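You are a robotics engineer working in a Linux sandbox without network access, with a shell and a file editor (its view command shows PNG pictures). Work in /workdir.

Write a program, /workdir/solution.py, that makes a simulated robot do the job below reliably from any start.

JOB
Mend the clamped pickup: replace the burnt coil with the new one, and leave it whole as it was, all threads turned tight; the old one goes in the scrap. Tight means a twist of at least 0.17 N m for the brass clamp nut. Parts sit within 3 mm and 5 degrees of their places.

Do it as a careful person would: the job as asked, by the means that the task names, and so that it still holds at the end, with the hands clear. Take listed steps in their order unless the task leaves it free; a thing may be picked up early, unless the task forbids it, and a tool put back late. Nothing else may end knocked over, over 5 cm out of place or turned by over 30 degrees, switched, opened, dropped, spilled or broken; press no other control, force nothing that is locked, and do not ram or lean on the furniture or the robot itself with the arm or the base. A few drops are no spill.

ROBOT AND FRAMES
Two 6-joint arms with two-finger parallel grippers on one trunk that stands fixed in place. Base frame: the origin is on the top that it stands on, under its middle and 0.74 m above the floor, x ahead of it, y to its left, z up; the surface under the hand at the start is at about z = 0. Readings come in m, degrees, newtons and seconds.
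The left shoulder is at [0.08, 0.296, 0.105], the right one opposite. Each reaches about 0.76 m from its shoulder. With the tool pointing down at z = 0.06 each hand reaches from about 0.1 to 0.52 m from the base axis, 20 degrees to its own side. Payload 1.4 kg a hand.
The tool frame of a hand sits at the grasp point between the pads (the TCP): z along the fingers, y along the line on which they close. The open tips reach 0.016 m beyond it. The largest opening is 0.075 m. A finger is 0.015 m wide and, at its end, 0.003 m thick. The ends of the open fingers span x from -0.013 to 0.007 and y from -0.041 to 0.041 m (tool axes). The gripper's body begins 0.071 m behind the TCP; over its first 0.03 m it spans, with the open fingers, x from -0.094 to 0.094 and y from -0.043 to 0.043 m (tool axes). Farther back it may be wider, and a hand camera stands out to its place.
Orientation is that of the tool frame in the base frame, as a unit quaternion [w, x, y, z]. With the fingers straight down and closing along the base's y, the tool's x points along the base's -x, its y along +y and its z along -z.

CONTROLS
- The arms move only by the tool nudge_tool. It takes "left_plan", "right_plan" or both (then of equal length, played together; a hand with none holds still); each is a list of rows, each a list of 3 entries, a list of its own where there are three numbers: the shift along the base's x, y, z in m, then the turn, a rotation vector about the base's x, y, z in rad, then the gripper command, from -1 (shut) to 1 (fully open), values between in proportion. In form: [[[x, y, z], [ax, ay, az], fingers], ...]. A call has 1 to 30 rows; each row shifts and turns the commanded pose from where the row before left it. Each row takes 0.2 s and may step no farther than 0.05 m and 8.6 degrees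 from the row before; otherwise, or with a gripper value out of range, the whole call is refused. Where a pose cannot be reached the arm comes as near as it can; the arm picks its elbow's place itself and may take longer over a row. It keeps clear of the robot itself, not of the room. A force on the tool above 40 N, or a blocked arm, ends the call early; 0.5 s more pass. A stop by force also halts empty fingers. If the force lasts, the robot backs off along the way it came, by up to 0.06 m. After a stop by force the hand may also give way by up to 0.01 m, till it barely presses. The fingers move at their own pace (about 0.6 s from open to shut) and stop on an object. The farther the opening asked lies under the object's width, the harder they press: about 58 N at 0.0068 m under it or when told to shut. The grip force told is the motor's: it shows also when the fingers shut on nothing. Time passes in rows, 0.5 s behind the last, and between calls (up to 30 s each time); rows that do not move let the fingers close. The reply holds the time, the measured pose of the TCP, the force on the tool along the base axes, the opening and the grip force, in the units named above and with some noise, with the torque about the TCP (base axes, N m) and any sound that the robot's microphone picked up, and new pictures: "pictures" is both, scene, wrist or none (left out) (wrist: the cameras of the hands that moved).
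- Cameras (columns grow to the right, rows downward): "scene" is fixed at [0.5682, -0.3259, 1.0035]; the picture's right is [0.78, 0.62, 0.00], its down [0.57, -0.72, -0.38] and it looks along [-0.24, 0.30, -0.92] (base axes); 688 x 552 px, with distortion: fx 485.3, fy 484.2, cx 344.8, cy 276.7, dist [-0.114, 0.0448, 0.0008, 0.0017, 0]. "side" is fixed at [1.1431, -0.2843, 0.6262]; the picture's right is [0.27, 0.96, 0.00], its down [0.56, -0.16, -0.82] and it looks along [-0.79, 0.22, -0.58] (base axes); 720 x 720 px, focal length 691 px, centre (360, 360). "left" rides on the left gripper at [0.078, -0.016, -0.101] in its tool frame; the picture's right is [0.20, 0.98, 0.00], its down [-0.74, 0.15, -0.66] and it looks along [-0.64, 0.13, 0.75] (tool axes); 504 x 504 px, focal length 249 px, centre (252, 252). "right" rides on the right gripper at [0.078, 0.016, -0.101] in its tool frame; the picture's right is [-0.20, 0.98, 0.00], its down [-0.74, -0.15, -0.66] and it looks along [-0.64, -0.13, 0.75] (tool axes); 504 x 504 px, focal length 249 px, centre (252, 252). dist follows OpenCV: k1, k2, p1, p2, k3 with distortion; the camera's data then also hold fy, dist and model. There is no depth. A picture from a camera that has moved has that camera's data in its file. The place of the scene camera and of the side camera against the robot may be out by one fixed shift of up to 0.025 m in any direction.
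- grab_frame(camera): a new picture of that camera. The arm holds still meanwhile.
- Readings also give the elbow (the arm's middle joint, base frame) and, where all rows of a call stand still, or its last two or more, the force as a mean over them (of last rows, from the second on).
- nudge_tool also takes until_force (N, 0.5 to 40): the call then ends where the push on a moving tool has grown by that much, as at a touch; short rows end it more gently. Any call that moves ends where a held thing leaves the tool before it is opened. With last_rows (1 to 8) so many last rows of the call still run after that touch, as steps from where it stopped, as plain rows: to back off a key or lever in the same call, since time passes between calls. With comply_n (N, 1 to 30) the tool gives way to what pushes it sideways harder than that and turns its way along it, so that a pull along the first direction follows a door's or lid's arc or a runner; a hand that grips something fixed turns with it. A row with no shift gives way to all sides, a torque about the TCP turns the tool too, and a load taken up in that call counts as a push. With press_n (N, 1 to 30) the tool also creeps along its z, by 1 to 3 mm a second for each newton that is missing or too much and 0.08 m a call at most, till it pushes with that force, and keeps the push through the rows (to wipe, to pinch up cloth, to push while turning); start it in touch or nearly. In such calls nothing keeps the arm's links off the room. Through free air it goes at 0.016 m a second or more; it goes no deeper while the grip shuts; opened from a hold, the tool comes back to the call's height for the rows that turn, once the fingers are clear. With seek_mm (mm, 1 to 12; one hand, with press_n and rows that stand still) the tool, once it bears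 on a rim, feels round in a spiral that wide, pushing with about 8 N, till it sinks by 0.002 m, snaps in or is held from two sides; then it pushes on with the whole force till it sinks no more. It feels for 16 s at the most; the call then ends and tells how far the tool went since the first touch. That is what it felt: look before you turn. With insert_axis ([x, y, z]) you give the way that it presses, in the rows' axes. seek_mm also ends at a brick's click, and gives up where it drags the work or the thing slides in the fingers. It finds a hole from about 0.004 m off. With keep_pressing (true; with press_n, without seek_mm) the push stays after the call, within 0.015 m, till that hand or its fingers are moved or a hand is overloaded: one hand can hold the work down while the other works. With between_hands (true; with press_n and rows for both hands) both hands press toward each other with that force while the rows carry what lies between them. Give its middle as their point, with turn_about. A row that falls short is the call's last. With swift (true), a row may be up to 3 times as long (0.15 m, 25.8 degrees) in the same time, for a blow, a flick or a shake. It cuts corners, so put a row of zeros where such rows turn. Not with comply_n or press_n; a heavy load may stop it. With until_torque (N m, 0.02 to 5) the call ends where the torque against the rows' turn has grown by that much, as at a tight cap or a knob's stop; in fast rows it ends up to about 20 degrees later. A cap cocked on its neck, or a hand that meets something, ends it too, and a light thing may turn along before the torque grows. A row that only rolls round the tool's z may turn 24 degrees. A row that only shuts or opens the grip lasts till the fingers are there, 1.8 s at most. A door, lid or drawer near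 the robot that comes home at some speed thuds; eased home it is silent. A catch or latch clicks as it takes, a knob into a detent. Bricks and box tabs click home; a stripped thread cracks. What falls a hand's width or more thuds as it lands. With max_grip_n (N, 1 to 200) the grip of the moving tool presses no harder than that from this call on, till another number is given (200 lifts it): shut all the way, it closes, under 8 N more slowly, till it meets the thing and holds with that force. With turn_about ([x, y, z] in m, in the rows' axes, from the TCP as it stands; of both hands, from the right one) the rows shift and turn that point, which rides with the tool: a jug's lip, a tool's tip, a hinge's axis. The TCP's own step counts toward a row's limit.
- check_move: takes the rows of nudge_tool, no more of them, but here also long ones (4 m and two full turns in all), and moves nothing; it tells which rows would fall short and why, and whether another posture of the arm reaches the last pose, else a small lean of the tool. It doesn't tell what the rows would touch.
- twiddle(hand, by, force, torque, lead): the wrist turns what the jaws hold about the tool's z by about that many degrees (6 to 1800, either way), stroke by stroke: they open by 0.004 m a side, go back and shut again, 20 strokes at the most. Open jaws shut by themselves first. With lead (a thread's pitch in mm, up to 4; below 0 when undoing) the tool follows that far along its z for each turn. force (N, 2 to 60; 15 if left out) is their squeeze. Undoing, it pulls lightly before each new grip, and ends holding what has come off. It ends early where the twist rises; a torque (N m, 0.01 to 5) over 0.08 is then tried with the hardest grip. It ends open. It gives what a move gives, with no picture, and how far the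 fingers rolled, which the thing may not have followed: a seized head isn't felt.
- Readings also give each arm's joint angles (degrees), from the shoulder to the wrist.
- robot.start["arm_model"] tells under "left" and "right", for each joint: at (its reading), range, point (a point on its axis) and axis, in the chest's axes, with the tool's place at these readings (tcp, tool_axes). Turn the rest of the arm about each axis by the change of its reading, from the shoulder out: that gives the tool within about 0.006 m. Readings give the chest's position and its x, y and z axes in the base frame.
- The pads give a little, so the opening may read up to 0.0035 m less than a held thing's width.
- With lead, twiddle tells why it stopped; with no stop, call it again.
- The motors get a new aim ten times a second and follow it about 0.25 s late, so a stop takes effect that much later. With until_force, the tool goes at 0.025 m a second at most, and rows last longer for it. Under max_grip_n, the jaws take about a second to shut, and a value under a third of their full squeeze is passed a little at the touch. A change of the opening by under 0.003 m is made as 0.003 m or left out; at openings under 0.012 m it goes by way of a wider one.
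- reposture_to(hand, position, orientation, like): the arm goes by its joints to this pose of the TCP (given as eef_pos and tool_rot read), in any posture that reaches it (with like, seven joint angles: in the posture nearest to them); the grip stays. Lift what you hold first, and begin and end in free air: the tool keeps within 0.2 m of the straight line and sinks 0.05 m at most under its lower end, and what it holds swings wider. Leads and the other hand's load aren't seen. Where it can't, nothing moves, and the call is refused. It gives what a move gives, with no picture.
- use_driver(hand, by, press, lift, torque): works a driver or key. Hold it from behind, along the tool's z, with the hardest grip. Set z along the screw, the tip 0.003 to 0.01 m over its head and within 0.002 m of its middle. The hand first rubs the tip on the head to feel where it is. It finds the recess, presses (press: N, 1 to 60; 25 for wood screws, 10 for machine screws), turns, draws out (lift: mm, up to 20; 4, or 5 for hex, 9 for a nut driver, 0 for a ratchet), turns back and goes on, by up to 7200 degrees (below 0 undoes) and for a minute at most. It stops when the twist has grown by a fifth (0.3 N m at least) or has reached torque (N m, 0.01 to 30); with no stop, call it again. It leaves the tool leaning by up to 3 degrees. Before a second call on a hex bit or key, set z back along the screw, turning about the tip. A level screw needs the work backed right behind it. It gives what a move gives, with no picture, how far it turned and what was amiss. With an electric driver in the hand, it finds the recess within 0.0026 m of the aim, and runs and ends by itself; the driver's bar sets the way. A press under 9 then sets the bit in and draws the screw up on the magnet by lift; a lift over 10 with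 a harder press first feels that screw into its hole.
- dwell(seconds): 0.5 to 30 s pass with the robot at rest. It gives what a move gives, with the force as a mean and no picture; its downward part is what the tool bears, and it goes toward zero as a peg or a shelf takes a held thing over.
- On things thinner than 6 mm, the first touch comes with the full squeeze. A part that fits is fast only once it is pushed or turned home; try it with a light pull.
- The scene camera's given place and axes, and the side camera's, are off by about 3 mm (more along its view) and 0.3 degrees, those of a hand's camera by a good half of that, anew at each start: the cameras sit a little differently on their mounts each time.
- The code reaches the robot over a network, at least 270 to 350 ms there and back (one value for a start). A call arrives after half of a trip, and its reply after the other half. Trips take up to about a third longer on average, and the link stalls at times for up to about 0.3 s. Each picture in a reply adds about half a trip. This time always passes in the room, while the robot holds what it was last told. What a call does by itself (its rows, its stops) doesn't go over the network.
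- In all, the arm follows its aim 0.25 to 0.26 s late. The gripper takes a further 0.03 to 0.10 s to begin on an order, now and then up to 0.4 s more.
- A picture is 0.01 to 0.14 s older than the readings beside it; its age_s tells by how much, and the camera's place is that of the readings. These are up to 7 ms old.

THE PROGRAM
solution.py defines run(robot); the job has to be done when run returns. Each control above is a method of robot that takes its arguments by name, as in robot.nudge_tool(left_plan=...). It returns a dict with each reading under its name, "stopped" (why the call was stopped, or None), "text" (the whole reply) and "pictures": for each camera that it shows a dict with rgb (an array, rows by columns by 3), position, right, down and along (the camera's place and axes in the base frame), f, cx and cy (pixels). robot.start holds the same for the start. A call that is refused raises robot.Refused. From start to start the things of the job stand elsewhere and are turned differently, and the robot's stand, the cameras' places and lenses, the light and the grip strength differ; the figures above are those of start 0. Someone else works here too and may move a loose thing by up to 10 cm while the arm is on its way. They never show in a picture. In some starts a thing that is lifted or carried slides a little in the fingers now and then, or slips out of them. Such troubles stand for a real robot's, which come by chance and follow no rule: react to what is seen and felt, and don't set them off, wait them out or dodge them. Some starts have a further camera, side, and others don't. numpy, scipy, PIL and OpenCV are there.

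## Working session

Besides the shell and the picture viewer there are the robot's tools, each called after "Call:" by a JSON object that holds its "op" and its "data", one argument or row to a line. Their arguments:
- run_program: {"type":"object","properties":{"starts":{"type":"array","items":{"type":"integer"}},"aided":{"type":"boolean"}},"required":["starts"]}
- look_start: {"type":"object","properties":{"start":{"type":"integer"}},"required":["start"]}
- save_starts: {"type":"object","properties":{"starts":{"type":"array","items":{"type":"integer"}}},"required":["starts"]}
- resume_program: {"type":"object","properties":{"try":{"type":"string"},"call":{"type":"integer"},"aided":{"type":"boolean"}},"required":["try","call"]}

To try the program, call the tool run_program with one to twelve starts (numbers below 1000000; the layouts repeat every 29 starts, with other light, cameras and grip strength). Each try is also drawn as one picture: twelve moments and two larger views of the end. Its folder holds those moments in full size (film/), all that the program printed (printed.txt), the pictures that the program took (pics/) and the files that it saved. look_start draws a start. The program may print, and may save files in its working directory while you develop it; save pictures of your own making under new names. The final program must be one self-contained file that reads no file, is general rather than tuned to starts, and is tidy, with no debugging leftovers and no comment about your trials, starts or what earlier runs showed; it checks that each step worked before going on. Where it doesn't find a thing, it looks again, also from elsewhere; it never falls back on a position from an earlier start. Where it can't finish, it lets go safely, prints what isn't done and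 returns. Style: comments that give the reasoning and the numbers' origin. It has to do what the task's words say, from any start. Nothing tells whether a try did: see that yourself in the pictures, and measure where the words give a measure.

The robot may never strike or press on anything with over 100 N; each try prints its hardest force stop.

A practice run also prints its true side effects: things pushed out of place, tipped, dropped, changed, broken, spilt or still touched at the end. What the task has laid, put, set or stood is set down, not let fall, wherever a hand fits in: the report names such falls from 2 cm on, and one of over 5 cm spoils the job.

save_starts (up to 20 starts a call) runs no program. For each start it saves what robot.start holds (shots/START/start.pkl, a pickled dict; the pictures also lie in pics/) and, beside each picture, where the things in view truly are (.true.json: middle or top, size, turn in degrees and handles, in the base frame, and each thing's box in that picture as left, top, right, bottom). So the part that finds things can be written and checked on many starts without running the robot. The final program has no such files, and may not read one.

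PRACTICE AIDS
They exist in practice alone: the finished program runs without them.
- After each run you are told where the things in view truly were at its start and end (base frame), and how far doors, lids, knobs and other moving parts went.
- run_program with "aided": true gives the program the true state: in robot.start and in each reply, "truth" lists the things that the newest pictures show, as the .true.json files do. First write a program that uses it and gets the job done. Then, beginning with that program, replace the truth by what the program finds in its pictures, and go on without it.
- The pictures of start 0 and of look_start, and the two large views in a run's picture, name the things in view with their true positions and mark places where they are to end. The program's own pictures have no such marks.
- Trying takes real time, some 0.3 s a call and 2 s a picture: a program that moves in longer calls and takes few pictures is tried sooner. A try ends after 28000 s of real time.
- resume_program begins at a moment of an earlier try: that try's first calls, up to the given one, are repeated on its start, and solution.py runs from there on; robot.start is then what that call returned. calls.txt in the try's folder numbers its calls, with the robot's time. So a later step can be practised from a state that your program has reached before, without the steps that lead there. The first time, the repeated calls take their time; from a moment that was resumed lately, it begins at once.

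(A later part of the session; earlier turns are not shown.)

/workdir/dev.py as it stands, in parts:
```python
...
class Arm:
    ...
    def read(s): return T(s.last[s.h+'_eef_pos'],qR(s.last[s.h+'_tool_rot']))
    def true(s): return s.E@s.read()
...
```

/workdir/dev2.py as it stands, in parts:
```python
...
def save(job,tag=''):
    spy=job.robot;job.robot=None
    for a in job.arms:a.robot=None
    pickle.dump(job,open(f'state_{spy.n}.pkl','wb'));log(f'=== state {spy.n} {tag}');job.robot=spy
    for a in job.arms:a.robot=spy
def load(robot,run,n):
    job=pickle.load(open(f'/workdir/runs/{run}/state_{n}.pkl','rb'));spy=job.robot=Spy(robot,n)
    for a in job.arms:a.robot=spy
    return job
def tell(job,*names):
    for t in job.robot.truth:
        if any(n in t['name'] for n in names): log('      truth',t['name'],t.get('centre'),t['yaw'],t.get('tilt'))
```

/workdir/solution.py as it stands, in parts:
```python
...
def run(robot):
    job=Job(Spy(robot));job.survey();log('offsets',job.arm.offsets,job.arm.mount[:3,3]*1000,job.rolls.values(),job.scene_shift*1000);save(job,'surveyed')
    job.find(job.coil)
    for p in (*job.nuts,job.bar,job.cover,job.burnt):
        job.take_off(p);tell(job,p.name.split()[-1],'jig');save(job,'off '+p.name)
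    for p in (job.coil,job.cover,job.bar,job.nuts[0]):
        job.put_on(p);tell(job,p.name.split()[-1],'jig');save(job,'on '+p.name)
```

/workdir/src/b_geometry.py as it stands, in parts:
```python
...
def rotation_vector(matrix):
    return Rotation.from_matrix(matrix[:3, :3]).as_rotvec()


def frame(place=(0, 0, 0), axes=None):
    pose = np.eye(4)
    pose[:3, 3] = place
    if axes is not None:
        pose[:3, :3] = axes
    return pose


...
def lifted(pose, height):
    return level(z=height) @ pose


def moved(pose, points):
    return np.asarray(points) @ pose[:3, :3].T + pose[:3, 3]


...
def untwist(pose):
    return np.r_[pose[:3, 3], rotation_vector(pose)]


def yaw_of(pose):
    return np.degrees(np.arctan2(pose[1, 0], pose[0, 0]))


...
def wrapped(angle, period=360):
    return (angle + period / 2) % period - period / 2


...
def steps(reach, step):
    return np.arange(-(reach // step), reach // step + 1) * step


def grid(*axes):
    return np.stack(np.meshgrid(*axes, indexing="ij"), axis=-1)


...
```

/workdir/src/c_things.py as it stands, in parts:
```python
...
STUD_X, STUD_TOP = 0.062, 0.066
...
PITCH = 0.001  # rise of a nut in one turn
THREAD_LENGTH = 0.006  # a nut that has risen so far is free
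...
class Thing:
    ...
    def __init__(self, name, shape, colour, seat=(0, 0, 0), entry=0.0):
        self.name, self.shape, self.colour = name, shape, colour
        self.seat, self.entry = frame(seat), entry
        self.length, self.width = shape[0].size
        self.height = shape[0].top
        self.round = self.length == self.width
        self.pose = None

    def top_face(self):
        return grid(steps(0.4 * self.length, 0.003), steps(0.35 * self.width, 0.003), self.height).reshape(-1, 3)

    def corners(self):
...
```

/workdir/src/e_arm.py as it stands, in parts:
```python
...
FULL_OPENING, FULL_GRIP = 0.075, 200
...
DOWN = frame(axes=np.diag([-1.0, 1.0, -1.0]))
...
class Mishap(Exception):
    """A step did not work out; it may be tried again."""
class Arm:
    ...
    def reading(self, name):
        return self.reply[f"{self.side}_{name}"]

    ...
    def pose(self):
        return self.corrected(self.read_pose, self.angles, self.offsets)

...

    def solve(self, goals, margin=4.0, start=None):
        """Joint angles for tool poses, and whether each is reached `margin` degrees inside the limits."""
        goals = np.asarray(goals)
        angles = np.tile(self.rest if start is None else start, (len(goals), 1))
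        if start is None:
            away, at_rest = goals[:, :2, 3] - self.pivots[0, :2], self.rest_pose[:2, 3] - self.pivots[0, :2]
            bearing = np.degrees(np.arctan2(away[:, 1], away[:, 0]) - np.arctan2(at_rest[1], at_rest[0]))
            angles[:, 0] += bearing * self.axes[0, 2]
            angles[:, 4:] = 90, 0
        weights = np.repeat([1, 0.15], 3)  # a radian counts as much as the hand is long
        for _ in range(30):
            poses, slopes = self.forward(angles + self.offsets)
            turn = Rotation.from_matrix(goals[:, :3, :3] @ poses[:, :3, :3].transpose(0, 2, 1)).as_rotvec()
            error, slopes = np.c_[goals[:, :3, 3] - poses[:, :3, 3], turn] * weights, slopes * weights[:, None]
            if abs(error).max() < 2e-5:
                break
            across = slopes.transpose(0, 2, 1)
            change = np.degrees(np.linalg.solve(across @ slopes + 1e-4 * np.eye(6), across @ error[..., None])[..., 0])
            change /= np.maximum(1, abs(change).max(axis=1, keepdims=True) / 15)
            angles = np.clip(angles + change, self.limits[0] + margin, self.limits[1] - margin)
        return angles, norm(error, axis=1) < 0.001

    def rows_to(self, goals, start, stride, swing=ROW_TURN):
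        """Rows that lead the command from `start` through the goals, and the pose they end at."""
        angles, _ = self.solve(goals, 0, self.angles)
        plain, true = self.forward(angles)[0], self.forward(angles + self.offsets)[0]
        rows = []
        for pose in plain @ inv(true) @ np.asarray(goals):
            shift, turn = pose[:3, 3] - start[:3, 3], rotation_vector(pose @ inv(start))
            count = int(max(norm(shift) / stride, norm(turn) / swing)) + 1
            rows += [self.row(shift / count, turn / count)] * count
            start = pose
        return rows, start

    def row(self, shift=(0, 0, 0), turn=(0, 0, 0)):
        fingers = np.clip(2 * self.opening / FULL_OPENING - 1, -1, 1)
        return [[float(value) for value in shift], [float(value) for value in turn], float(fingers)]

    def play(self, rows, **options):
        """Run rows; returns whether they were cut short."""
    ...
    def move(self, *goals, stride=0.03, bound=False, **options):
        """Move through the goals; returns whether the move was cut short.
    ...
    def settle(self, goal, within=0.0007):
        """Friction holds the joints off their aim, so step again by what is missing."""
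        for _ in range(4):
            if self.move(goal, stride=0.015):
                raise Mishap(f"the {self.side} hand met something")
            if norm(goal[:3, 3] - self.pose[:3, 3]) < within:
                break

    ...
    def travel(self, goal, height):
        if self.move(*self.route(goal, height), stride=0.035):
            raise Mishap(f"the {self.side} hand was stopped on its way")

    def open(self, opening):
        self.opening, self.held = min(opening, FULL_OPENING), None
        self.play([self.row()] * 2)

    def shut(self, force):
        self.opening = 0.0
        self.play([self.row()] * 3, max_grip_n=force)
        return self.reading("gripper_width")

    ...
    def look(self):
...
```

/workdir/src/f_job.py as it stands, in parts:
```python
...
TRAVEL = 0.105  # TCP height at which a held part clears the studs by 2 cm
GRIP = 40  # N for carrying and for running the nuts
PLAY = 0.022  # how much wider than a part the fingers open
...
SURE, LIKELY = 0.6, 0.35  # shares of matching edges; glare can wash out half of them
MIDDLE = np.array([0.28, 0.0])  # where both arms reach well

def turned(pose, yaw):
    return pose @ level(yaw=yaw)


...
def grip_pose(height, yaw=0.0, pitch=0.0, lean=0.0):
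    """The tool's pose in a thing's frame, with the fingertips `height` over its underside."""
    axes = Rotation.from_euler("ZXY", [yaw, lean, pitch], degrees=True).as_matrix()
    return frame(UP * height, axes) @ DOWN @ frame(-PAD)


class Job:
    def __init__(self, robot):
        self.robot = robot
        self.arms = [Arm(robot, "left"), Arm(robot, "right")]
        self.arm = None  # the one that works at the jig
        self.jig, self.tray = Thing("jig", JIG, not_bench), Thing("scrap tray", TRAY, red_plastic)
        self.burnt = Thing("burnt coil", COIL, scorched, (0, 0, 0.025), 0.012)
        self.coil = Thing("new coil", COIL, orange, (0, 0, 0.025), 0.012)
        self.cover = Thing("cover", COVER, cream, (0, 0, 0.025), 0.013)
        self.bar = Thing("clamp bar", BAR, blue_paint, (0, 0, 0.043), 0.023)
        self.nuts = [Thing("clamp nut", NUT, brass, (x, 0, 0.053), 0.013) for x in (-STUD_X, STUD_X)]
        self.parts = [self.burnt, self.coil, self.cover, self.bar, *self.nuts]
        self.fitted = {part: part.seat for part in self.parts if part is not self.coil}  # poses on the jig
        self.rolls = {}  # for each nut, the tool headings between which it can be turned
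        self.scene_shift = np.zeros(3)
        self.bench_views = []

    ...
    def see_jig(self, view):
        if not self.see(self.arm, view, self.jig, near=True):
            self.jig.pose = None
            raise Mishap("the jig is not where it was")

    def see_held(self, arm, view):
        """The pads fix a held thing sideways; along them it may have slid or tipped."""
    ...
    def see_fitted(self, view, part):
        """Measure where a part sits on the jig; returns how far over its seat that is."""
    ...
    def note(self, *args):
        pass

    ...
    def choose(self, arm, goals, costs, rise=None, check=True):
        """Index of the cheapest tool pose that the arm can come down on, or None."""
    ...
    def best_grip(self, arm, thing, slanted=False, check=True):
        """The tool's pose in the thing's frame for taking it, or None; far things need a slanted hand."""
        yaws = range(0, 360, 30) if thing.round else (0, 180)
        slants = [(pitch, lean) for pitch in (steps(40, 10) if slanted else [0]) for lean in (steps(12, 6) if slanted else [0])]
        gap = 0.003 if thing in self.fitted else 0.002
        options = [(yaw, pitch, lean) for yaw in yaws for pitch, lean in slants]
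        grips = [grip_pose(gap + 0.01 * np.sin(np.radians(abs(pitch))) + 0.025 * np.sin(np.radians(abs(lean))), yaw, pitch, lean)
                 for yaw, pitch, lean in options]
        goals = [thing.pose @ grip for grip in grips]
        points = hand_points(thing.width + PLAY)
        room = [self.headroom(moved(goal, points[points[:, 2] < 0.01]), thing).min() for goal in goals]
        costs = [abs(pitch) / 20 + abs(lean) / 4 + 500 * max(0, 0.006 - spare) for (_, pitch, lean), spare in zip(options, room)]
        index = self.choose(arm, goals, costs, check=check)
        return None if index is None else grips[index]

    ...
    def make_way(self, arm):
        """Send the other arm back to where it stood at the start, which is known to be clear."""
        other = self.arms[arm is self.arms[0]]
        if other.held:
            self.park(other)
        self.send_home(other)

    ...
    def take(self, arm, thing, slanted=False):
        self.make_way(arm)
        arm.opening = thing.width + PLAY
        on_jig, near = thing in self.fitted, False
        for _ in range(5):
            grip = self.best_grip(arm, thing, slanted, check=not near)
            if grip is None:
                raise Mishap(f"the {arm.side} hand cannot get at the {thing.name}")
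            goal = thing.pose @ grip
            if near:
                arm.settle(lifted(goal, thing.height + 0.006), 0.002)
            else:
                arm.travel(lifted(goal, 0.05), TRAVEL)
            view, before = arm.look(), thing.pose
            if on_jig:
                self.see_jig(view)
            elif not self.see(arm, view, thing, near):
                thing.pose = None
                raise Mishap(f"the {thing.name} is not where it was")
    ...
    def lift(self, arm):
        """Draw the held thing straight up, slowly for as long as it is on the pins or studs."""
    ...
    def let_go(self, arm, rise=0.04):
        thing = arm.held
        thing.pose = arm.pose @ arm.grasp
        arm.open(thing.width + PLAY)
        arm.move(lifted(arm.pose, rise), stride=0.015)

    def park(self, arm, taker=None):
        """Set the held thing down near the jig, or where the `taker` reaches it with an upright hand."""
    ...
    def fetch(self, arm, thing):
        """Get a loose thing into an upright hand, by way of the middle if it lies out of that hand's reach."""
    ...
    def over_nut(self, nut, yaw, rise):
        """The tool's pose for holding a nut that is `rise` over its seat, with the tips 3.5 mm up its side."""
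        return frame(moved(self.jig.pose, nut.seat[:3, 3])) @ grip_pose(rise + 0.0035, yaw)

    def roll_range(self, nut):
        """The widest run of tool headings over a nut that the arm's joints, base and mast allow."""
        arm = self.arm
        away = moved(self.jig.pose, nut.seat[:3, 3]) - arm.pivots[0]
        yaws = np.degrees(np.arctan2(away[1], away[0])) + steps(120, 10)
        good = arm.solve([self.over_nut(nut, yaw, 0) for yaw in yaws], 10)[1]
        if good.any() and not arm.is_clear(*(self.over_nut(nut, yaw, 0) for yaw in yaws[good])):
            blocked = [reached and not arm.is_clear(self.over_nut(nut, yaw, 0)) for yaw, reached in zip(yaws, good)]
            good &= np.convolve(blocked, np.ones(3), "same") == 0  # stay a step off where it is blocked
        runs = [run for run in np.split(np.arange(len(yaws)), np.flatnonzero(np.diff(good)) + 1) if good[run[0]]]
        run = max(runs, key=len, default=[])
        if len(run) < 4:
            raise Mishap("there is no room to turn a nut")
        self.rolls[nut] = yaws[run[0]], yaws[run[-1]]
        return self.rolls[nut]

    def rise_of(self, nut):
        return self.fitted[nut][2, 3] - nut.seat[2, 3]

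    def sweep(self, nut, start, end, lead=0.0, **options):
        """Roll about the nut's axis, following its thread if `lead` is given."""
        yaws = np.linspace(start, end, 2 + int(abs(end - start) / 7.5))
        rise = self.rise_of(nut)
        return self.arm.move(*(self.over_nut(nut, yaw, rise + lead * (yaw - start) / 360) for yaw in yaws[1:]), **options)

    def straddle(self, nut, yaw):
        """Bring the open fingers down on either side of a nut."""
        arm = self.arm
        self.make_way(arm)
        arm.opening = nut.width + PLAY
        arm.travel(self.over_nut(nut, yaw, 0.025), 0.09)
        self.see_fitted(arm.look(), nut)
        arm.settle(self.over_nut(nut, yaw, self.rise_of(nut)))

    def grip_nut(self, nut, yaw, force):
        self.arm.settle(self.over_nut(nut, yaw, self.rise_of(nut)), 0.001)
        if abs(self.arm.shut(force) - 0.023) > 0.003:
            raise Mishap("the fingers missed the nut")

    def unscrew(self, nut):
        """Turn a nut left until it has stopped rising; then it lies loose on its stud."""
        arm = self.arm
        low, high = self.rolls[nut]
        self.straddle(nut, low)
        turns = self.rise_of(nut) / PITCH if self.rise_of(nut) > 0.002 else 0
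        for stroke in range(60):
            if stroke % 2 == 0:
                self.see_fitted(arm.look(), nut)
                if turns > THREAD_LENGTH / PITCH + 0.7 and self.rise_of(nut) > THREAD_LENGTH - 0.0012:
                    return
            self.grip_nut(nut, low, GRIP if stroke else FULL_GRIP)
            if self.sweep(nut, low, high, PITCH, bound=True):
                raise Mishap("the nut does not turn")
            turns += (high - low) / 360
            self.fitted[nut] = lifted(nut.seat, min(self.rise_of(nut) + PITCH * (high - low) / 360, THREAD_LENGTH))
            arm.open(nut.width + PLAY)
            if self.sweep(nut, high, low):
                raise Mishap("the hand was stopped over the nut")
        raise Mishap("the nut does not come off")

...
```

```bash
cd /workdir; python3 - <<'E'
import re
p='src/e_arm.py';s=open(p).read()
s=s.replace('''    def solve(self, goals, margin=4.0, start=None):
        """Joint angles for tool poses, and whether each is reached `margin` degrees inside the limits."""
        goals = np.asarray(goals)
        angles = np.tile(self.rest if start is None else start, (len(goals), 1))
        if start is None:
            away, at_rest = goals[:, :2, 3] - self.pivots[0, :2], self.rest_pose[:2, 3] - self.pivots[0, :2]
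            bearing = np.degrees(np.arctan2(away[:, 1], away[:, 0]) - np.arctan2(at_rest[1], at_rest[0]))
            angles[:, 0] += bearing * self.axes[0, 2]
            angles[:, 4:] = 90, 0
''','''    def solve(self, goals, margin=4.0):
        """Joint angles for tool poses, and whether each is reached `margin` degrees inside the limits."""
        goals = np.asarray(goals)
        # Start facing the goal, with the wrist's last two joints in the middle of their ranges.
        angles = np.tile(np.r_[self.rest[:4], 90, 0], (len(goals), 1))
        away, at_rest = goals[:, :2, 3] - self.pivots[0, :2], self.rest_pose[:2, 3] - self.pivots[0, :2]
        angles[:, 0] += np.degrees(np.arctan2(away[:, 1], away[:, 0]) - np.arctan2(at_rest[1], at_rest[0])) * self.axes[0, 2]
''')
s=s.replace('''        angles, _ = self.solve(goals, 0, self.angles)
''','''        angles, _ = self.solve(goals, 0)
''')
open(p,'w').write(s)

p='src/c_things.py';s=open(p).read()
s=s.replace('''        self.pose = None

    def top_face(self):
        return grid(steps(0.4 * self.length, 0.003), steps(0.35 * self.width, 0.003), self.height).reshape(-1, 3)
''','''        self.pose = None
        self.grip = None  # the tool's pose in its frame when it was last taken
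''')
open(p,'w').write(s)

p='src/f_job.py';s=open(p).read()
a=s.index('    def rise_of(self, nut):')
s=s[:a]+'''    def rise_of(self, nut):
        return self.fitted[nut][2, 3] - nut.seat[2, 3]

    def sweep(self, nut, start, end, lead=0.0, step=8.0, **options):
        """Roll about the nut's axis, following its thread if `lead` is given; returns whether it was cut short."""
        yaws = np.linspace(start, end, 2 + int(abs(end - start) / step))
        rise = self.rise_of(nut)
        return self.arm.move(*(self.over_nut(nut, yaw, rise + lead * (yaw - start) / 360) for yaw in yaws[1:]), **options)

    def straddle(self, nut, end):
        """Bring the open fingers down beside a nut at one end of the roll range, which is returned."""
        arm = self.arm
        self.make_way(arm)
        arm.opening = nut.width + PLAY
        for _ in range(4):
            before, yaws = self.jig.pose, self.roll_range(nut)
            arm.travel(self.over_nut(nut, yaws[end], 0.025), 0.09)
            self.see_fitted(arm.look(), nut)
            if abs(moved(self.jig.pose, nut.seat[:3, 3]) - moved(before, nut.seat[:3, 3])).max() < 0.008:
                arm.settle(self.over_nut(nut, yaws[end], self.rise_of(nut)), 0.002)
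                return yaws
        raise Mishap("the jig does not hold still in the pictures")

    def grip_nut(self, nut, yaw, force):
        self.arm.settle(self.over_nut(nut, yaw, self.rise_of(nut)), 0.001)
        if abs(self.arm.shut(force) - 0.023) > 0.003:  # 22.3 mm over its flats, 24 mm over its corners
            raise Mishap("the fingers missed the nut")

    def swing_back(self, nut, yaw):
        self.arm.open(nut.width + PLAY)
        if self.sweep(nut, yaw + wrapped(self.heading(yaw) - yaw), yaw):
            raise Mishap("the hand was stopped over the nut")

    def unscrew(self, nut):
        """Turn a nut left till it is free, and hold it.

        The pictures give its rise to within a millimetre, so the last stretch is counted in turns.
        """
        low, high = self.straddle(nut, 0)
        to_go = 1.7 * 360
        for stroke in range(50):
            self.see_fitted(self.arm.look(), nut)
            self.grip_nut(nut, low, GRIP if self.rise_of(nut) > PITCH else FULL_GRIP)
            if to_go <= 0:
                self.arm.held, self.arm.grasp = nut, inv(grip_pose(NUT_GRIP))
                return
            to_go -= (high - low) * (self.rise_of(nut) > THREAD_LENGTH - 1.2 * PITCH)
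            if self.sweep(nut, low, high, PITCH * (to_go > 360), bound=True):
                raise Mishap("the nut does not turn")
            self.arm.open(nut.width + PLAY)
            if self.sweep(nut, high, low):
                raise Mishap("the hand was stopped over the nut")
        raise Mishap("the nut does not come off")

    def screw_down(self, nut):
        """Turn a nut right till it bears on the bar with the wanted twist."""
        arm = self.arm
        low, high = self.straddle(nut, 1)
        idle = 0.0
        for stroke in range(50):
            before = self.rise_of(nut)
            self.see_fitted(arm.look(), nut)
            self.note("say", "rise", self.rise_of(nut) * 1000)
            self.grip_nut(nut, high, FULL_GRIP if self.rise_of(nut) < 2 * PITCH else GRIP)
            yaw = low
            if self.sweep(nut, high, low, PITCH, 4 if self.rise_of(nut) < 1.2 * PITCH else 8, bound=True, until_torque=0.15):
                yaw = low + (yaw_of(arm.pose @ DOWN) - low + 30) % 360 - 30
            while yaw > low and SNUG < self.twist() < TIGHT:
                yaw -= 3
                arm.play([arm.row(turn=-np.radians(3) * UP)])
            tight = self.twist() >= TIGHT
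            arm.open(nut.width + PLAY)
            if tight:
                self.see_fitted(arm.look(), nut)
                arm.move(lifted(arm.pose, 0.03))
                if self.rise_of(nut) > 1.5 * PITCH:
                    raise Mishap("the nut binds before it is down")
                return
            if self.sweep(nut, yaw, high):
                raise Mishap("the hand was stopped over the nut")
        raise Mishap("the nut does not go down")

    def twist(self):
        """The torque against a right-hand turn, as the mean of a few noisy readings."""
        torques = []
        for _ in range(3):
            self.arm.play([self.arm.row()])
            torques.append(self.arm.reading("wrist_torque")[2])
        return np.mean(torques)

    def take_off(self, part):
        if part in self.fitted:
            if part.round:
                self.unscrew(part)
                self.lift(self.arm)
            else:
                self.take(self.arm, part)
        if self.arm.held is part:
            self.park(self.arm, taker=self.arms[self.arm is self.arms[0]] if part is self.burnt else None)

    def line_up(self, part, seat, height, within):
        """Hold the part `height` over its seat, judged by pictures that show both it and the jig."""
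        arm = self.arm
        for _ in range(6):
            arm.settle(self.jig.pose @ lifted(seat, height) @ inv(arm.grasp), within / 2)
            error = self.misplacement(part, seat)
            if np.hypot(*error[:2]) + abs(error[5]) * (part.length - part.width) / 2 < within:
                break

    def misplacement(self, part, seat):
        view = self.arm.look()
        self.see_held(self.arm, view)
        self.see_jig(view)
        error = untwist(inv(self.jig.pose @ seat) @ part.pose)
        self.note("error", error)
        return error

    def lower(self, part, seat, depth):
        """Step down along the jig's axis, and return the part's height over its seat."""
        self.arm.move(frame(-depth * self.jig.pose[:3, 2]) @ self.arm.pose, stride=0.003)
        return self.misplacement(part, seat)[2]

    def put_on(self, part):
        arm = self.arm
        if arm.held is not part:
            self.fetch(arm, part)
        rest = lifted(part.seat, THREAD_LENGTH * part.round)
        entry = part.entry - THREAD_LENGTH * part.round
        yaws = range(0, 360, 15) if part.round else (0, 180)
        clear = STUD_TOP + 0.012 - rest[2, 3]
        for _ in range(4):
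            before = self.jig.pose
            goals = [before @ lifted(turned(rest, yaw), clear) @ inv(arm.grasp) for yaw in yaws]
            index = self.choose(arm, goals, np.multiply(yaws, part in (self.cover, self.bar)))
            if index is None:
                raise Mishap(f"the {part.name} cannot be held over the jig")
            seat = turned(rest, yaws[index])
            arm.travel(goals[index], TRAVEL)
            if np.hypot(*self.misplacement(part, seat)[:2]) < 0.01:
                break
        for _ in range(5):
            self.line_up(part, seat, entry + 0.004, 0.0006)
            # The arm is soft, 1 to 2 N a millimetre, so these few millimetres press lightly on a miss.
            height = self.lower(part, seat, self.height_over(part, seat) - entry + 0.005)
            if height > entry - 0.002:
                arm.play([arm.row()] * 3, press_n=8, seek_mm=3)
                height = self.misplacement(part, seat)[2]
            for _ in range(2):
                if 0.001 < height < entry - 0.002:
                    height = self.lower(part, seat, height + 0.001)
            if height < 0.002:
                break
        else:
            raise Mishap(f"the {part.name} does not go on")
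        self.let_go(arm, 0.02)
        self.fitted[part] = seat
        self.see_fitted(arm.look(), part)

    def height_over(self, part, seat):
        return (inv(self.jig.pose @ seat) @ part.pose)[2, 3]
'''
s=s.replace('''grip_pose(rise + 0.0035, yaw)''','''grip_pose(rise + NUT_GRIP, yaw)''')
s=s.replace('''MIDDLE = np.array''','''NUT_GRIP = 0.0035  # height of the fingertips on a nut's side, clear of the bar
SNUG, TIGHT = 0.14, 0.36
MIDDLE = np.array''')
s=s.replace("+ steps(120, 10)","+ steps(110, 10)")
s=s.replace('''        self.rolls[nut] = yaws[run[0]], yaws[run[-1]]
        return self.rolls[nut]''','''        return yaws[run[0]], yaws[run[-1]]''')
s=s.replace('''        self.rolls = {}  # for each nut, the tool headings between which it can be turned
''','')
a=s.index('    def swing_back');b=s.index('    def unscrew')
s=s[:a]+s[b:]
# keep the same grip
s=s.replace('''        index = self.choose(arm, goals, costs, check=check)
        return None if index is None else grips[index]''','''        if thing.grip is not None:  # the grip it came off with puts it back the same way round
            costs = costs + np.array([norm(rotation_vector(inv(thing.grip) @ grip)) for grip in grips]) / 3
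        index = self.choose(arm, goals, costs, check=check)
        return None if index is None else grips[index]''')
s=s.replace('''            goal = thing.pose @ grip
            if near:
''','''            thing.grip, goal = grip, thing.pose @ grip
            near = near and norm(rotation_vector(inv(arm.pose) @ goal)) < 0.6
            if near:
''')
open(p,'w').write(s)
E
python3 - <<'E'
import json
for s in (0,2,5):
    import glob
    f=glob.glob(f'/workdir/shots/{s}/pics/*scene*.true.json')[0]
    d=json.load(open(f))
    for t in (d if isinstance(d,list) else d['things']): print(s,t)
E
```

```text
0 {'name': 'potting jig', 'centre': [0.134, -0.131, 0.033], 'size': [0.16, 0.07, 0.066], 'yaw': -43.0, 'tilt': 0, 'foot_top_z': [0.0, 0.066], 'box': [228, 233, 266, 307]}
0 {'name': 'magnet plate', 'centre': [0.134, -0.131, 0.028], 'size': [0.09, 0.04, 0.02], 'yaw': -43.0, 'tilt': 0, 'foot_top_z': [0.018, 0.037], 'box': [237, 248, 256, 287]}
0 {'name': 'new coil', 'centre': [0.553, -0.064, 0.016], 'size': [0.079, 0.03, 0.013], 'yaw': 44.0, 'tilt': 0, 'foot_top_z': [0.009, 0.022], 'box': [401, 354, 440, 372]}
0 {'name': 'cream pickup cover', 'centre': [0.134, -0.131, 0.034], 'size': [0.088, 0.038, 0.018], 'yaw': -43.0, 'tilt': 0, 'foot_top_z': [0.025, 0.043], 'box': [234, 246, 255, 285]}
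0 {'name': 'blue clamp bar', 'centre': [0.134, -0.131, 0.048], 'size': [0.148, 0.022, 0.01], 'yaw': -43.0, 'tilt': 0, 'foot_top_z': [0.043, 0.053], 'box': [236, 236, 251, 297]}
0 {'name': 'brass clamp nut', 'centre': [0.089, -0.089, 0.059], 'size': [0.025, 0.025, 0.012], 'yaw': -43.0, 'tilt': 0, 'foot_top_z': [0.053, 0.065], 'box': [234, 229, 246, 241]}
0 {'name': 'brass clamp nut', 'centre': [0.18, -0.173, 0.059], 'size': [0.025, 0.025, 0.012], 'yaw': -43.0, 'tilt': 0, 'foot_top_z': [0.053, 0.065], 'box': [238, 282, 251, 295]}
0 {'name': 'scrap', 'top': [0.713, 0.106, 0.004], 'size': [0.144, 0.104], 'yaw': -20.0}
0 {'name': 'pickup leaflet', 'centre': [0.381, 0.344, 0.133], 'size': [0.42, 0.193, 0.265], 'yaw': -3.0, 'tilt': 0, 'foot_top_z': [0.0, 0.265], 'box': [365, 67, 597, 267]}
0 {'name': 'coil board', 'centre': [0.454, -0.003, 0.005], 'size': [0.26, 0.22, 0.009], 'yaw': 9.0, 'tilt': 0, 'foot_top_z': [0.0, 0.009], 'box': [320, 245, 475, 388]}
0 {'name': 'scrap tray', 'centre': [0.713, 0.106, 0.013], 'size': [0.15, 0.11, 0.025], 'yaw': -20.0, 'tilt': 0, 'foot_top_z': [0.0, 0.025], 'box': [489, 304, 573, 389]}
2 {'name': 'potting jig', 'centre': [0.302, 0.216, 0.033], 'size': [0.16, 0.07, 0.066], 'yaw': -119.0, 'tilt': 0, 'foot_top_z': [0.0, 0.066], 'box': [170, 207, 266, 302]}
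2 {'name': 'magnet plate', 'centre': [0.302, 0.216, 0.028], 'size': [0.09, 0.04, 0.02], 'yaw': -119.0, 'tilt': 0, 'foot_top_z': [0.018, 0.037], 'box': [189, 239, 243, 278]}
2 {'name': 'new coil', 'centre': [0.243, 0.061, 0.016], 'size': [0.079, 0.03, 0.013], 'yaw': 139.0, 'tilt': 0, 'foot_top_z': [0.009, 0.022], 'box': [272, 293, 319, 331]}
2 {'name': 'cream pickup cover', 'centre': [0.302, 0.216, 0.034], 'size': [0.088, 0.038, 0.018], 'yaw': -119.0, 'tilt': 0, 'foot_top_z': [0.025, 0.043], 'box': [188, 222, 240, 275]}
2 {'name': 'blue clamp bar', 'centre': [0.302, 0.216, 0.048], 'size': [0.148, 0.022, 0.01], 'yaw': -119.0, 'tilt': 0, 'foot_top_z': [0.043, 0.053], 'box': [183, 216, 248, 281]}
2 {'name': 'brass clamp nut', 'centre': [0.332, 0.27, 0.059], 'size': [0.025, 0.025, 0.012], 'yaw': -119.0, 'tilt': 0, 'foot_top_z': [0.053, 0.065], 'box': [177, 208, 195, 225]}
2 {'name': 'brass clamp nut', 'centre': [0.272, 0.162, 0.059], 'size': [0.025, 0.025, 0.012], 'yaw': -119.0, 'tilt': 0, 'foot_top_z': [0.053, 0.065], 'box': [228, 260, 246, 278]}
2 {'name': 'scrap', 'top': [0.369, -0.284, 0.004], 'size': [0.144, 0.104], 'yaw': -115.0}
2 {'name': 'scrap tray', 'centre': [0.369, -0.284, 0.013], 'size': [0.15, 0.11, 0.025], 'yaw': -115.0, 'tilt': 0, 'foot_top_z': [0.0, 0.025], 'box': [471, 244, 584, 351]}
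2 {'name': 'pickup leaflet', 'centre': [0.609, 0.078, 0.133], 'size': [0.42, 0.193, 0.265], 'yaw': -85.0, 'tilt': 0, 'foot_top_z': [0.0, 0.265], 'box': [214, -8, 508, 188]}
2 {'name': 'coil board', 'centre': [0.294, -0.022, 0.005], 'size': [0.26, 0.22, 0.009], 'yaw': -89.0, 'tilt': 0, 'foot_top_z': [0.0, 0.009], 'box': [256, 217, 450, 386]}
2 {'name': 'blue cloth', 'centre': [0.366, 0.643, 0.019], 'corners': [[0.384, 0.549, 0.004], [0.406, 0.781, 0.001], [0.379, 0.79, 0.006], [0.329, 0.568, 0.023]], 'top_z': 0.063, 'own_corners': [[0.316, 0.63, 0.001], [0.378, 0.555, 0.001], [0.385, 0.576, 0.063], [0.406, 0.781, 0.001]], 'lies_open': 0.24, 'box': [-9, 117, 48, 182]}
5 {'name': 'potting jig', 'centre': [0.188, 0.111, 0.033], 'size': [0.16, 0.07, 0.066], 'yaw': -27.0, 'tilt': 0, 'foot_top_z': [0.0, 0.066], 'box': [283, 264, 340, 351]}
5 {'name': 'magnet plate', 'centre': [0.188, 0.111, 0.028], 'size': [0.09, 0.04, 0.02], 'yaw': -27.0, 'tilt': 0, 'foot_top_z': [0.018, 0.037], 'box': [295, 287, 327, 331]}
5 {'name': 'new coil', 'centre': [0.276, -0.197, 0.016], 'size': [0.079, 0.03, 0.013], 'yaw': -12.0, 'tilt': 0, 'foot_top_z': [0.009, 0.022], 'box': [445, 216, 462, 256]}
5 {'name': 'cream pickup cover', 'centre': [0.188, 0.111, 0.034], 'size': [0.088, 0.038, 0.018], 'yaw': -27.0, 'tilt': 0, 'foot_top_z': [0.025, 0.043], 'box': [295, 281, 327, 330]}
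5 {'name': 'blue clamp bar', 'centre': [0.188, 0.111, 0.048], 'size': [0.148, 0.022, 0.01], 'yaw': -27.0, 'tilt': 0, 'foot_top_z': [0.043, 0.053], 'box': [294, 270, 327, 343]}
5 {'name': 'brass clamp nut', 'centre': [0.133, 0.139, 0.059], 'size': [0.025, 0.025, 0.012], 'yaw': -27.0, 'tilt': 0, 'foot_top_z': [0.053, 0.065], 'box': [293, 328, 307, 342]}
5 {'name': 'brass clamp nut', 'centre': [0.243, 0.082, 0.059], 'size': [0.025, 0.025, 0.012], 'yaw': -27.0, 'tilt': 0, 'foot_top_z': [0.053, 0.065], 'box': [313, 266, 326, 280]}
5 {'name': 'scrap', 'top': [0.399, -0.37, 0.004], 'size': [0.144, 0.104], 'yaw': -76.0}
5 {'name': 'scrap tray', 'centre': [0.399, -0.37, 0.013], 'size': [0.15, 0.11, 0.025], 'yaw': -76.0, 'tilt': 0, 'foot_top_z': [0.0, 0.025], 'box': [476, 135, 562, 203]}
5 {'name': 'coil board', 'centre': [0.301, -0.12, 0.005], 'size': [0.26, 0.22, 0.009], 'yaw': -94.0, 'tilt': 0, 'foot_top_z': [0.0, 0.009], 'box': [344, 175, 484, 292]}
5 {'name': 'blue cloth', 'centre': [0.366, 0.543, 0.019], 'corners': [[0.384, 0.449, 0.004], [0.406, 0.681, 0.001], [0.379, 0.69, 0.006], [0.329, 0.468, 0.023]], 'top_z': 0.063, 'own_corners': [[0.316, 0.53, 0.001], [0.378, 0.455, 0.001], [0.385, 0.476, 0.063], [0.406, 0.681, 0.001]], 'lies_open': 0.24, 'box': [26, 232, 110, 286]}
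5 {'name': 'pickup leaflet', 'centre': [0.604, 0.07, 0.133], 'size': [0.42, 0.193, 0.265], 'yaw': -94.0, 'tilt': 0, 'foot_top_z': [0.0, 0.265], 'box': [156, 2, 404, 169]}
5 {'name': 'grey t-shirt', 'centre': [0.115, 0.556, 0.041], 'corners': [[0.1, 0.443, 0.029], [0.255, 0.555, 0.002], [0.12, 0.675, 0.007], [-0.025, 0.598, 0.012]], 'top_z': 0.141, 'own_corners': [[-0.021, 0.6, 0.002], [0.115, 0.574, 0.001], [0.029, 0.479, 0.003], [0.045, 0.635, 0.001]], 'lies_open': 0.13, 'neck': [0.254, 0.547, 0.009], 'box': [27, 314, 154, 460]}
```

```bash
cd /workdir; ls runs/012_start17/dbg | grep -i coil | head -40; ls runs/012_start17/pics | head -5; cat mont.py; cat show.py
```

```text
0315_held_burntcoil.jpg
0319_held_burntcoil.jpg
0325_see_burntcoil.jpg
0328_see_newcoil.jpg
0331_see_newcoil.jpg
0337_held_newcoil.jpg
0340_held_newcoil.jpg
0345_held_newcoil.jpg
0350_held_newcoil.jpg
0355_held_newcoil.jpg
0359_held_newcoil.jpg
0361_held_newcoil.jpg
0366_held_newcoil.jpg
0368_held_newcoil.jpg
0373_held_newcoil.jpg
0376_held_newcoil.jpg
0378_held_newcoil.jpg
0383_held_newcoil.jpg
0385_held_newcoil.jpg
000_left.json
000_left.png
000_right.json
000_right.png
000_scene.json
import sys,cv2,numpy as np
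def mont(files,out,cols=3,w=None,labels=None):
    ims=[]
    for i,f in enumerate(files):
        im=cv2.imread(f) if isinstance(f,str) else f.copy()
        if w: im=cv2.resize(im,(w,int(im.shape[0]*w/im.shape[1])),interpolation=cv2.INTER_AREA if w<im.shape[1] else cv2.INTER_CUBIC)
        if labels: cv2.putText(im,str(labels[i]),(5,18),0,0.6,(0,255,255),2)
        ims.append(im)
    H=max(i.shape[0] for i in ims);W=max(i.shape[1] for i in ims)
    rows=(len(ims)+cols-1)//cols
    M=np.zeros((rows*H,cols*W,3),np.uint8)
    for k,i in enumerate(ims): M[k//cols*H:k//cols*H+i.shape[0],k%cols*W:k%cols*W+i.shape[1]]=i
    cv2.imwrite(out,M)
if __name__=='__main__':
    mont(sys.argv[4:],sys.argv[1],int(sys.argv[2]),int(sys.argv[3]),[f.split('/')[-1] for f in sys.argv[4:]])
import pickle,sys,cv2,glob
from mont import mont
def load(run):
    L=[]
    for f in sorted(glob.glob(f'runs/{run}/log_*.pkl')): L+=pickle.load(open(f,'rb'))
    return L
def img(l): return list(l[1]['pictures'].values())[0]['rgb'][...,::-1]
if __name__=='__main__':
    L=load(sys.argv[1])
    if len(sys.argv)==2: print([(i,l[0]) for i,l in enumerate(L)]);sys.exit()
    x0,y0,x1,y1,z,c=map(float,sys.argv[2].split(','));I=list(map(int,sys.argv[3:]))
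    mont([cv2.resize(img(L[i])[int(y0):int(y1),int(x0):int(x1)],None,fx=z,fy=z,interpolation=cv2.INTER_CUBIC) for i in I],'v/a.png',int(c),None,[f'{i} {L[i][0]}' for i in I])
```

```bash
cd /workdir; ls runs/012_start17/pics | grep png | tr '\n' ' ' | cut -c1-1500; ls runs/012_start17/dbg | tail -62 | head -30 | tr '\n' ' '
```

```text
000_left.png 000_right.png 000_scene.png 000_side.png 001_scene.png 004_right.png 008_right.png 012_right.png 015_right.png 018_right.png 023_right.png 026_right.png 029_right.png 030_scene.png 035_right.png 039_right.png 062_right.png 084_right.png 106_right.png 126_right.png 145_right.png 163_right.png 169_right.png 170_scene.png 173_right.png 177_right.png 179_right.png 184_right.png 203_right.png 222_right.png 239_right.png 259_right.png 276_right.png 295_right.png 299_right.png 300_scene.png 303_right.png 309_right.png 312_right.png 314_right.png 321_right.png 322_scene.png 325_right.png 329_right.png 332_right.png 335_right.png 341_right.png 342_scene.png 345_right.png 349_right.png 352_right.png 354_right.png 358_right.png 359_scene.png 362_right.png 368_right.png 371_right.png 374_right.png 380_right.png 384_right.png 389_right.png 394_right.png 399_right.png 403_right.png 405_right.png 410_right.png 412_right.png 417_right.png 421_right.png 423_right.png 428_right.png 430_right.png 
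0168_see_jig.jpg 0185_fitted_clampnut.jpg 0185_see_jig.jpg 0201_fitted_clampnut.jpg 0201_see_jig.jpg 0219_fitted_clampnut.jpg 0219_see_jig.jpg 0235_fitted_clampnut.jpg 0235_see_jig.jpg 0252_fitted_clampnut.jpg 0252_see_jig.jpg 0256_held_clampnut.jpg 0257_map.png 0260_held_clampnut.jpg 0266_see_clampnut.jpg 0269_see_jig.jpg 0271_see_jig.jpg 0278_held_clampbar.jpg 0279_map.png 0282_held_clampbar.jpg 0286_see_clampbar.jpg 0289_see_jig.jpg 0292_see_jig.jpg 0298_held_cover.jpg 0299_map.png 0302_held_cover.jpg 0306_see_cover.jpg 0309_see_jig.jpg 0311_see_jig.jpg 0315_held_burntcoil.jpg 
```

```bash
cd /workdir; P=runs/012_start17/pics; python3 mont.py v/a.png 3 620 $P/352_right.png $P/354_right.png $P/362_right.png $P/371_right.png $P/374_right.png $P/394_right.png
```

```text
(no output)
```

View /workdir/v/a.png

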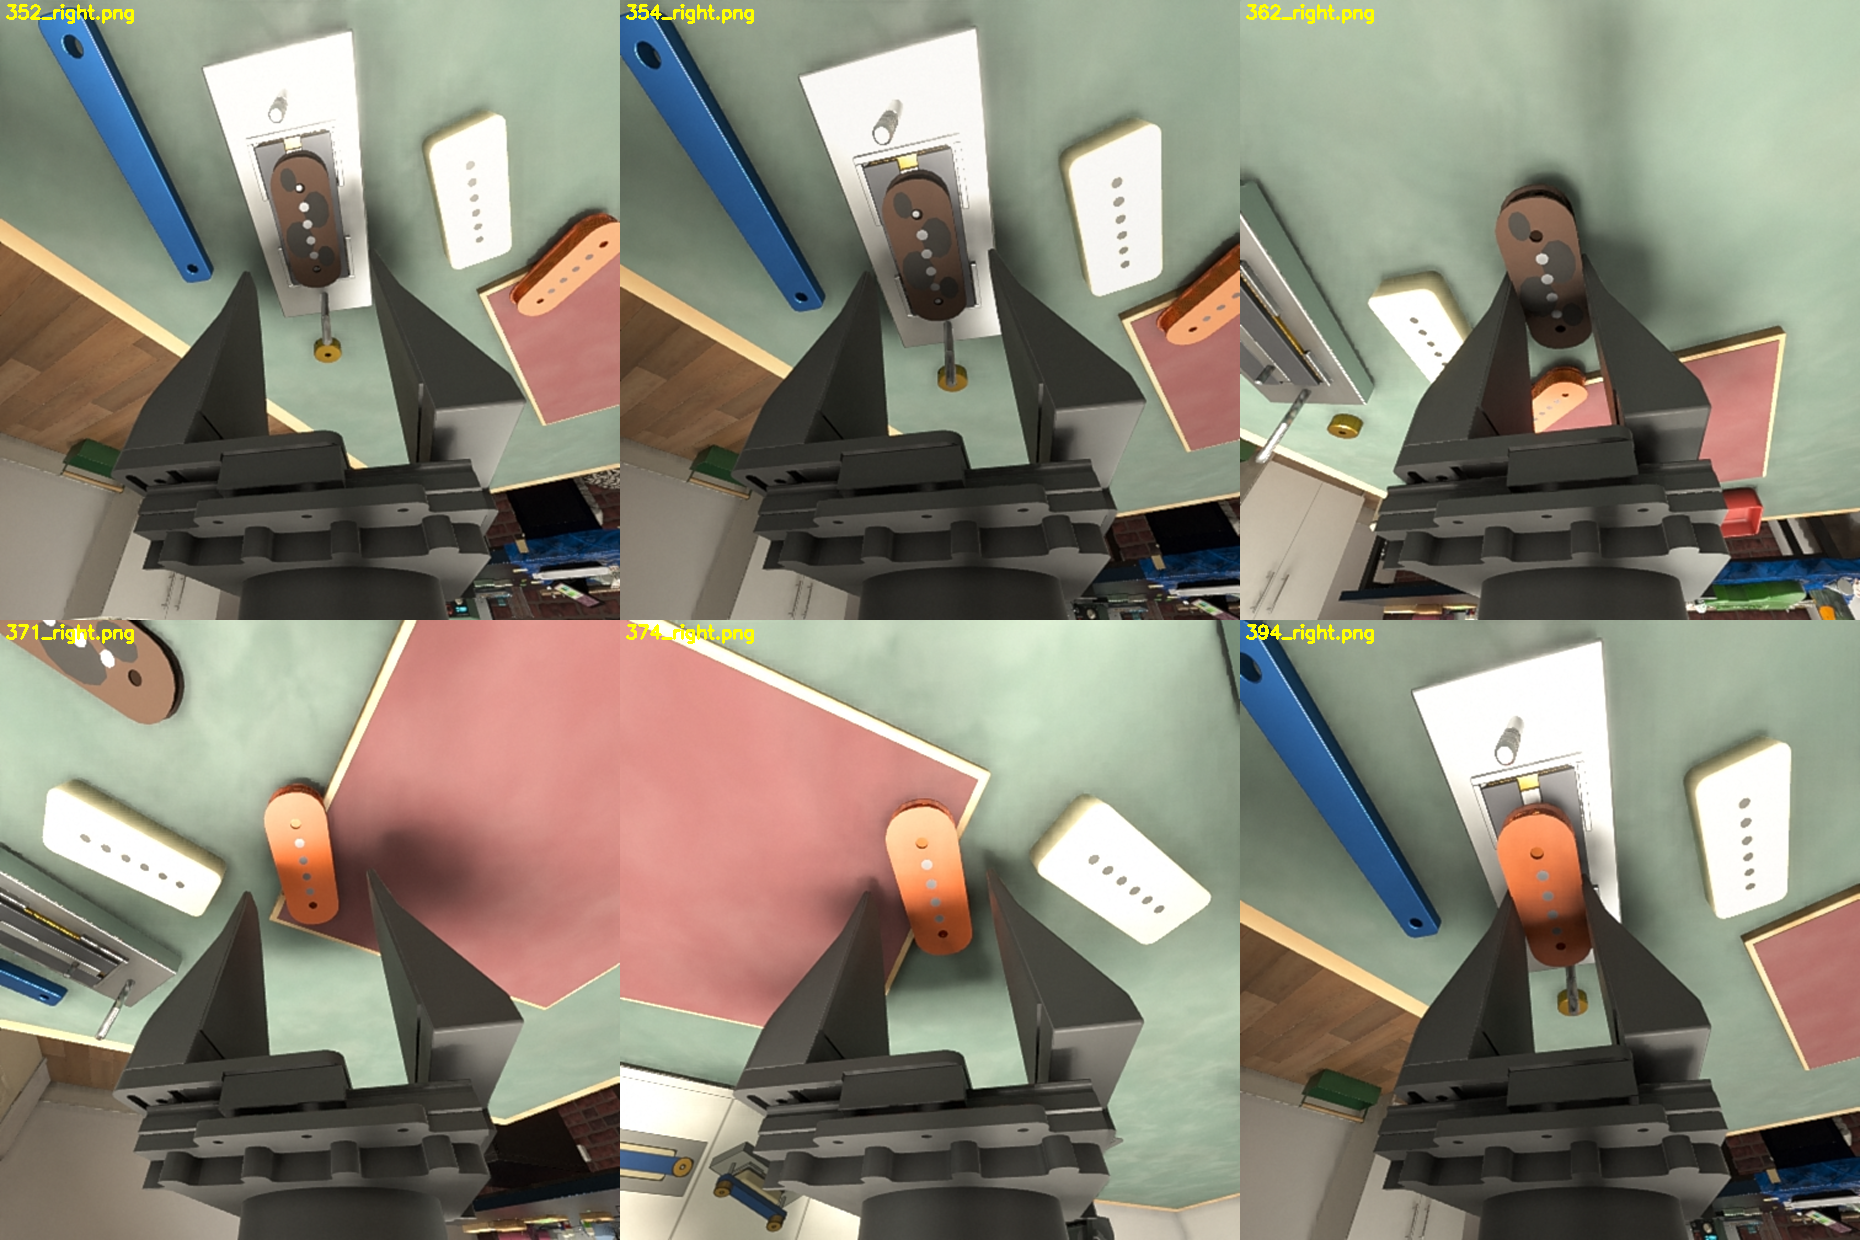

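```bash
cd /workdir; cat > solution.py <<'E'
import sys;sys.path.insert(0,'/workdir')
from dev2 import *
def run(robot):
    job=load(robot,'012_start17',325)
    for p in job.parts+[job.jig,job.tray]: p.grip=None
    for p in (job.coil,job.cover,job.bar,*job.nuts):
        job.put_on(p);tell(job,p.name.split()[-1],'jig');save(job,'on '+p.name)
    for p in job.nuts:
        job.screw_down(p);tell(job,'nut','jig');save(job,'down '+p.name)
E
```

```text
(no output)
```

Call:
{"op": "resume_program", "data": {
  "try": "runs/012_start17",
  "call": 325,
  "aided": true
}}

```text
start 17: the program crashed; ended at 840 s after 95 calls; force stops 0; side effects: pk coil is still touched; picture: runs/013_start17/film.png
truly, at the start (base frame, m): potting jig middle [0.266, -0.18, 0.033], turned -23.0 degrees; magnet plate middle [0.266, -0.18, 0.028], turned -23.0 degrees; new coil middle [0.403, -0.053, 0.016], turned 124.0 degrees; cream pickup cover middle [0.266, -0.18, 0.034], turned -23.0 degrees; blue clamp bar middle [0.266, -0.18, 0.048], turned -23.0 degrees; brass clamp nut middle [0.209, -0.155, 0.059], turned -23.0 degrees; brass clamp nut middle [0.323, -0.204, 0.059], turned -23.0 degrees; scrap top [0.78, 0.054, 0.004], turned 0.0 degrees; pickup leaflet middle [0.398, 0.34, 0.133], turned -6.0 degrees; coil board middle [0.528, 0.004, 0.005], turned 1.0 degrees; scrap tray middle [0.78, 0.054, 0.013], turned 0.0 degrees
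truly, at the end (base frame, m): potting jig middle [0.265, -0.175, 0.033], turned -25.0 degrees; magnet plate middle [0.265, -0.176, 0.028], turned -25.0 degrees; new coil middle [0.265, -0.175, 0.031], turned 155.0 degrees; cream pickup cover middle [0.317, -0.091, 0.009], turned -10.0 degrees; blue clamp bar middle [0.194, -0.242, 0.005], turned -25.0 degrees; brass clamp nut middle [0.146, -0.112, 0.006], turned -128.0 degrees; brass clamp nut middle [0.385, -0.241, 0.006], turned -143.0 degrees; burnt coil middle [0.285, -0.004, 0.007], turned -10.0 degrees; scrap top [0.78, 0.054, 0.004], turned 0.0 degrees; pickup leaflet middle [0.398, 0.34, 0.133], turned -6.0 degrees; coil board middle [0.528, 0.004, 0.005], turned 1.0 degrees; grey t-shirt middle [-0.156, -0.185, 0.041], its own corners (two of the hem, then the upper outer ends) [[-0.2, -0.321, 0.002], [-0.174, -0.185, 0.001], [-0.079, -0.271, 0.003], [-0.235, -0.255, 0.001]], the middle of its top edge [-0.147, -0.046, 0.009], 13% lying open; scrap tray middle [0.78, 0.054, 0.013], turned 0.0 degrees
Traceback (most recent call last):
  File "solution.py", line 7, in run
    job.put_on(p);tell(job,p.name.split()[-1],'jig');save(job,'on '+p.name)
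    ~~~~~~~~~~^^^
  File "/workdir/src/f_job.py", line 564, in put_on
    raise Mishap(f"the {part.name} does not go on")
core.Mishap: the new coil does not go on
```

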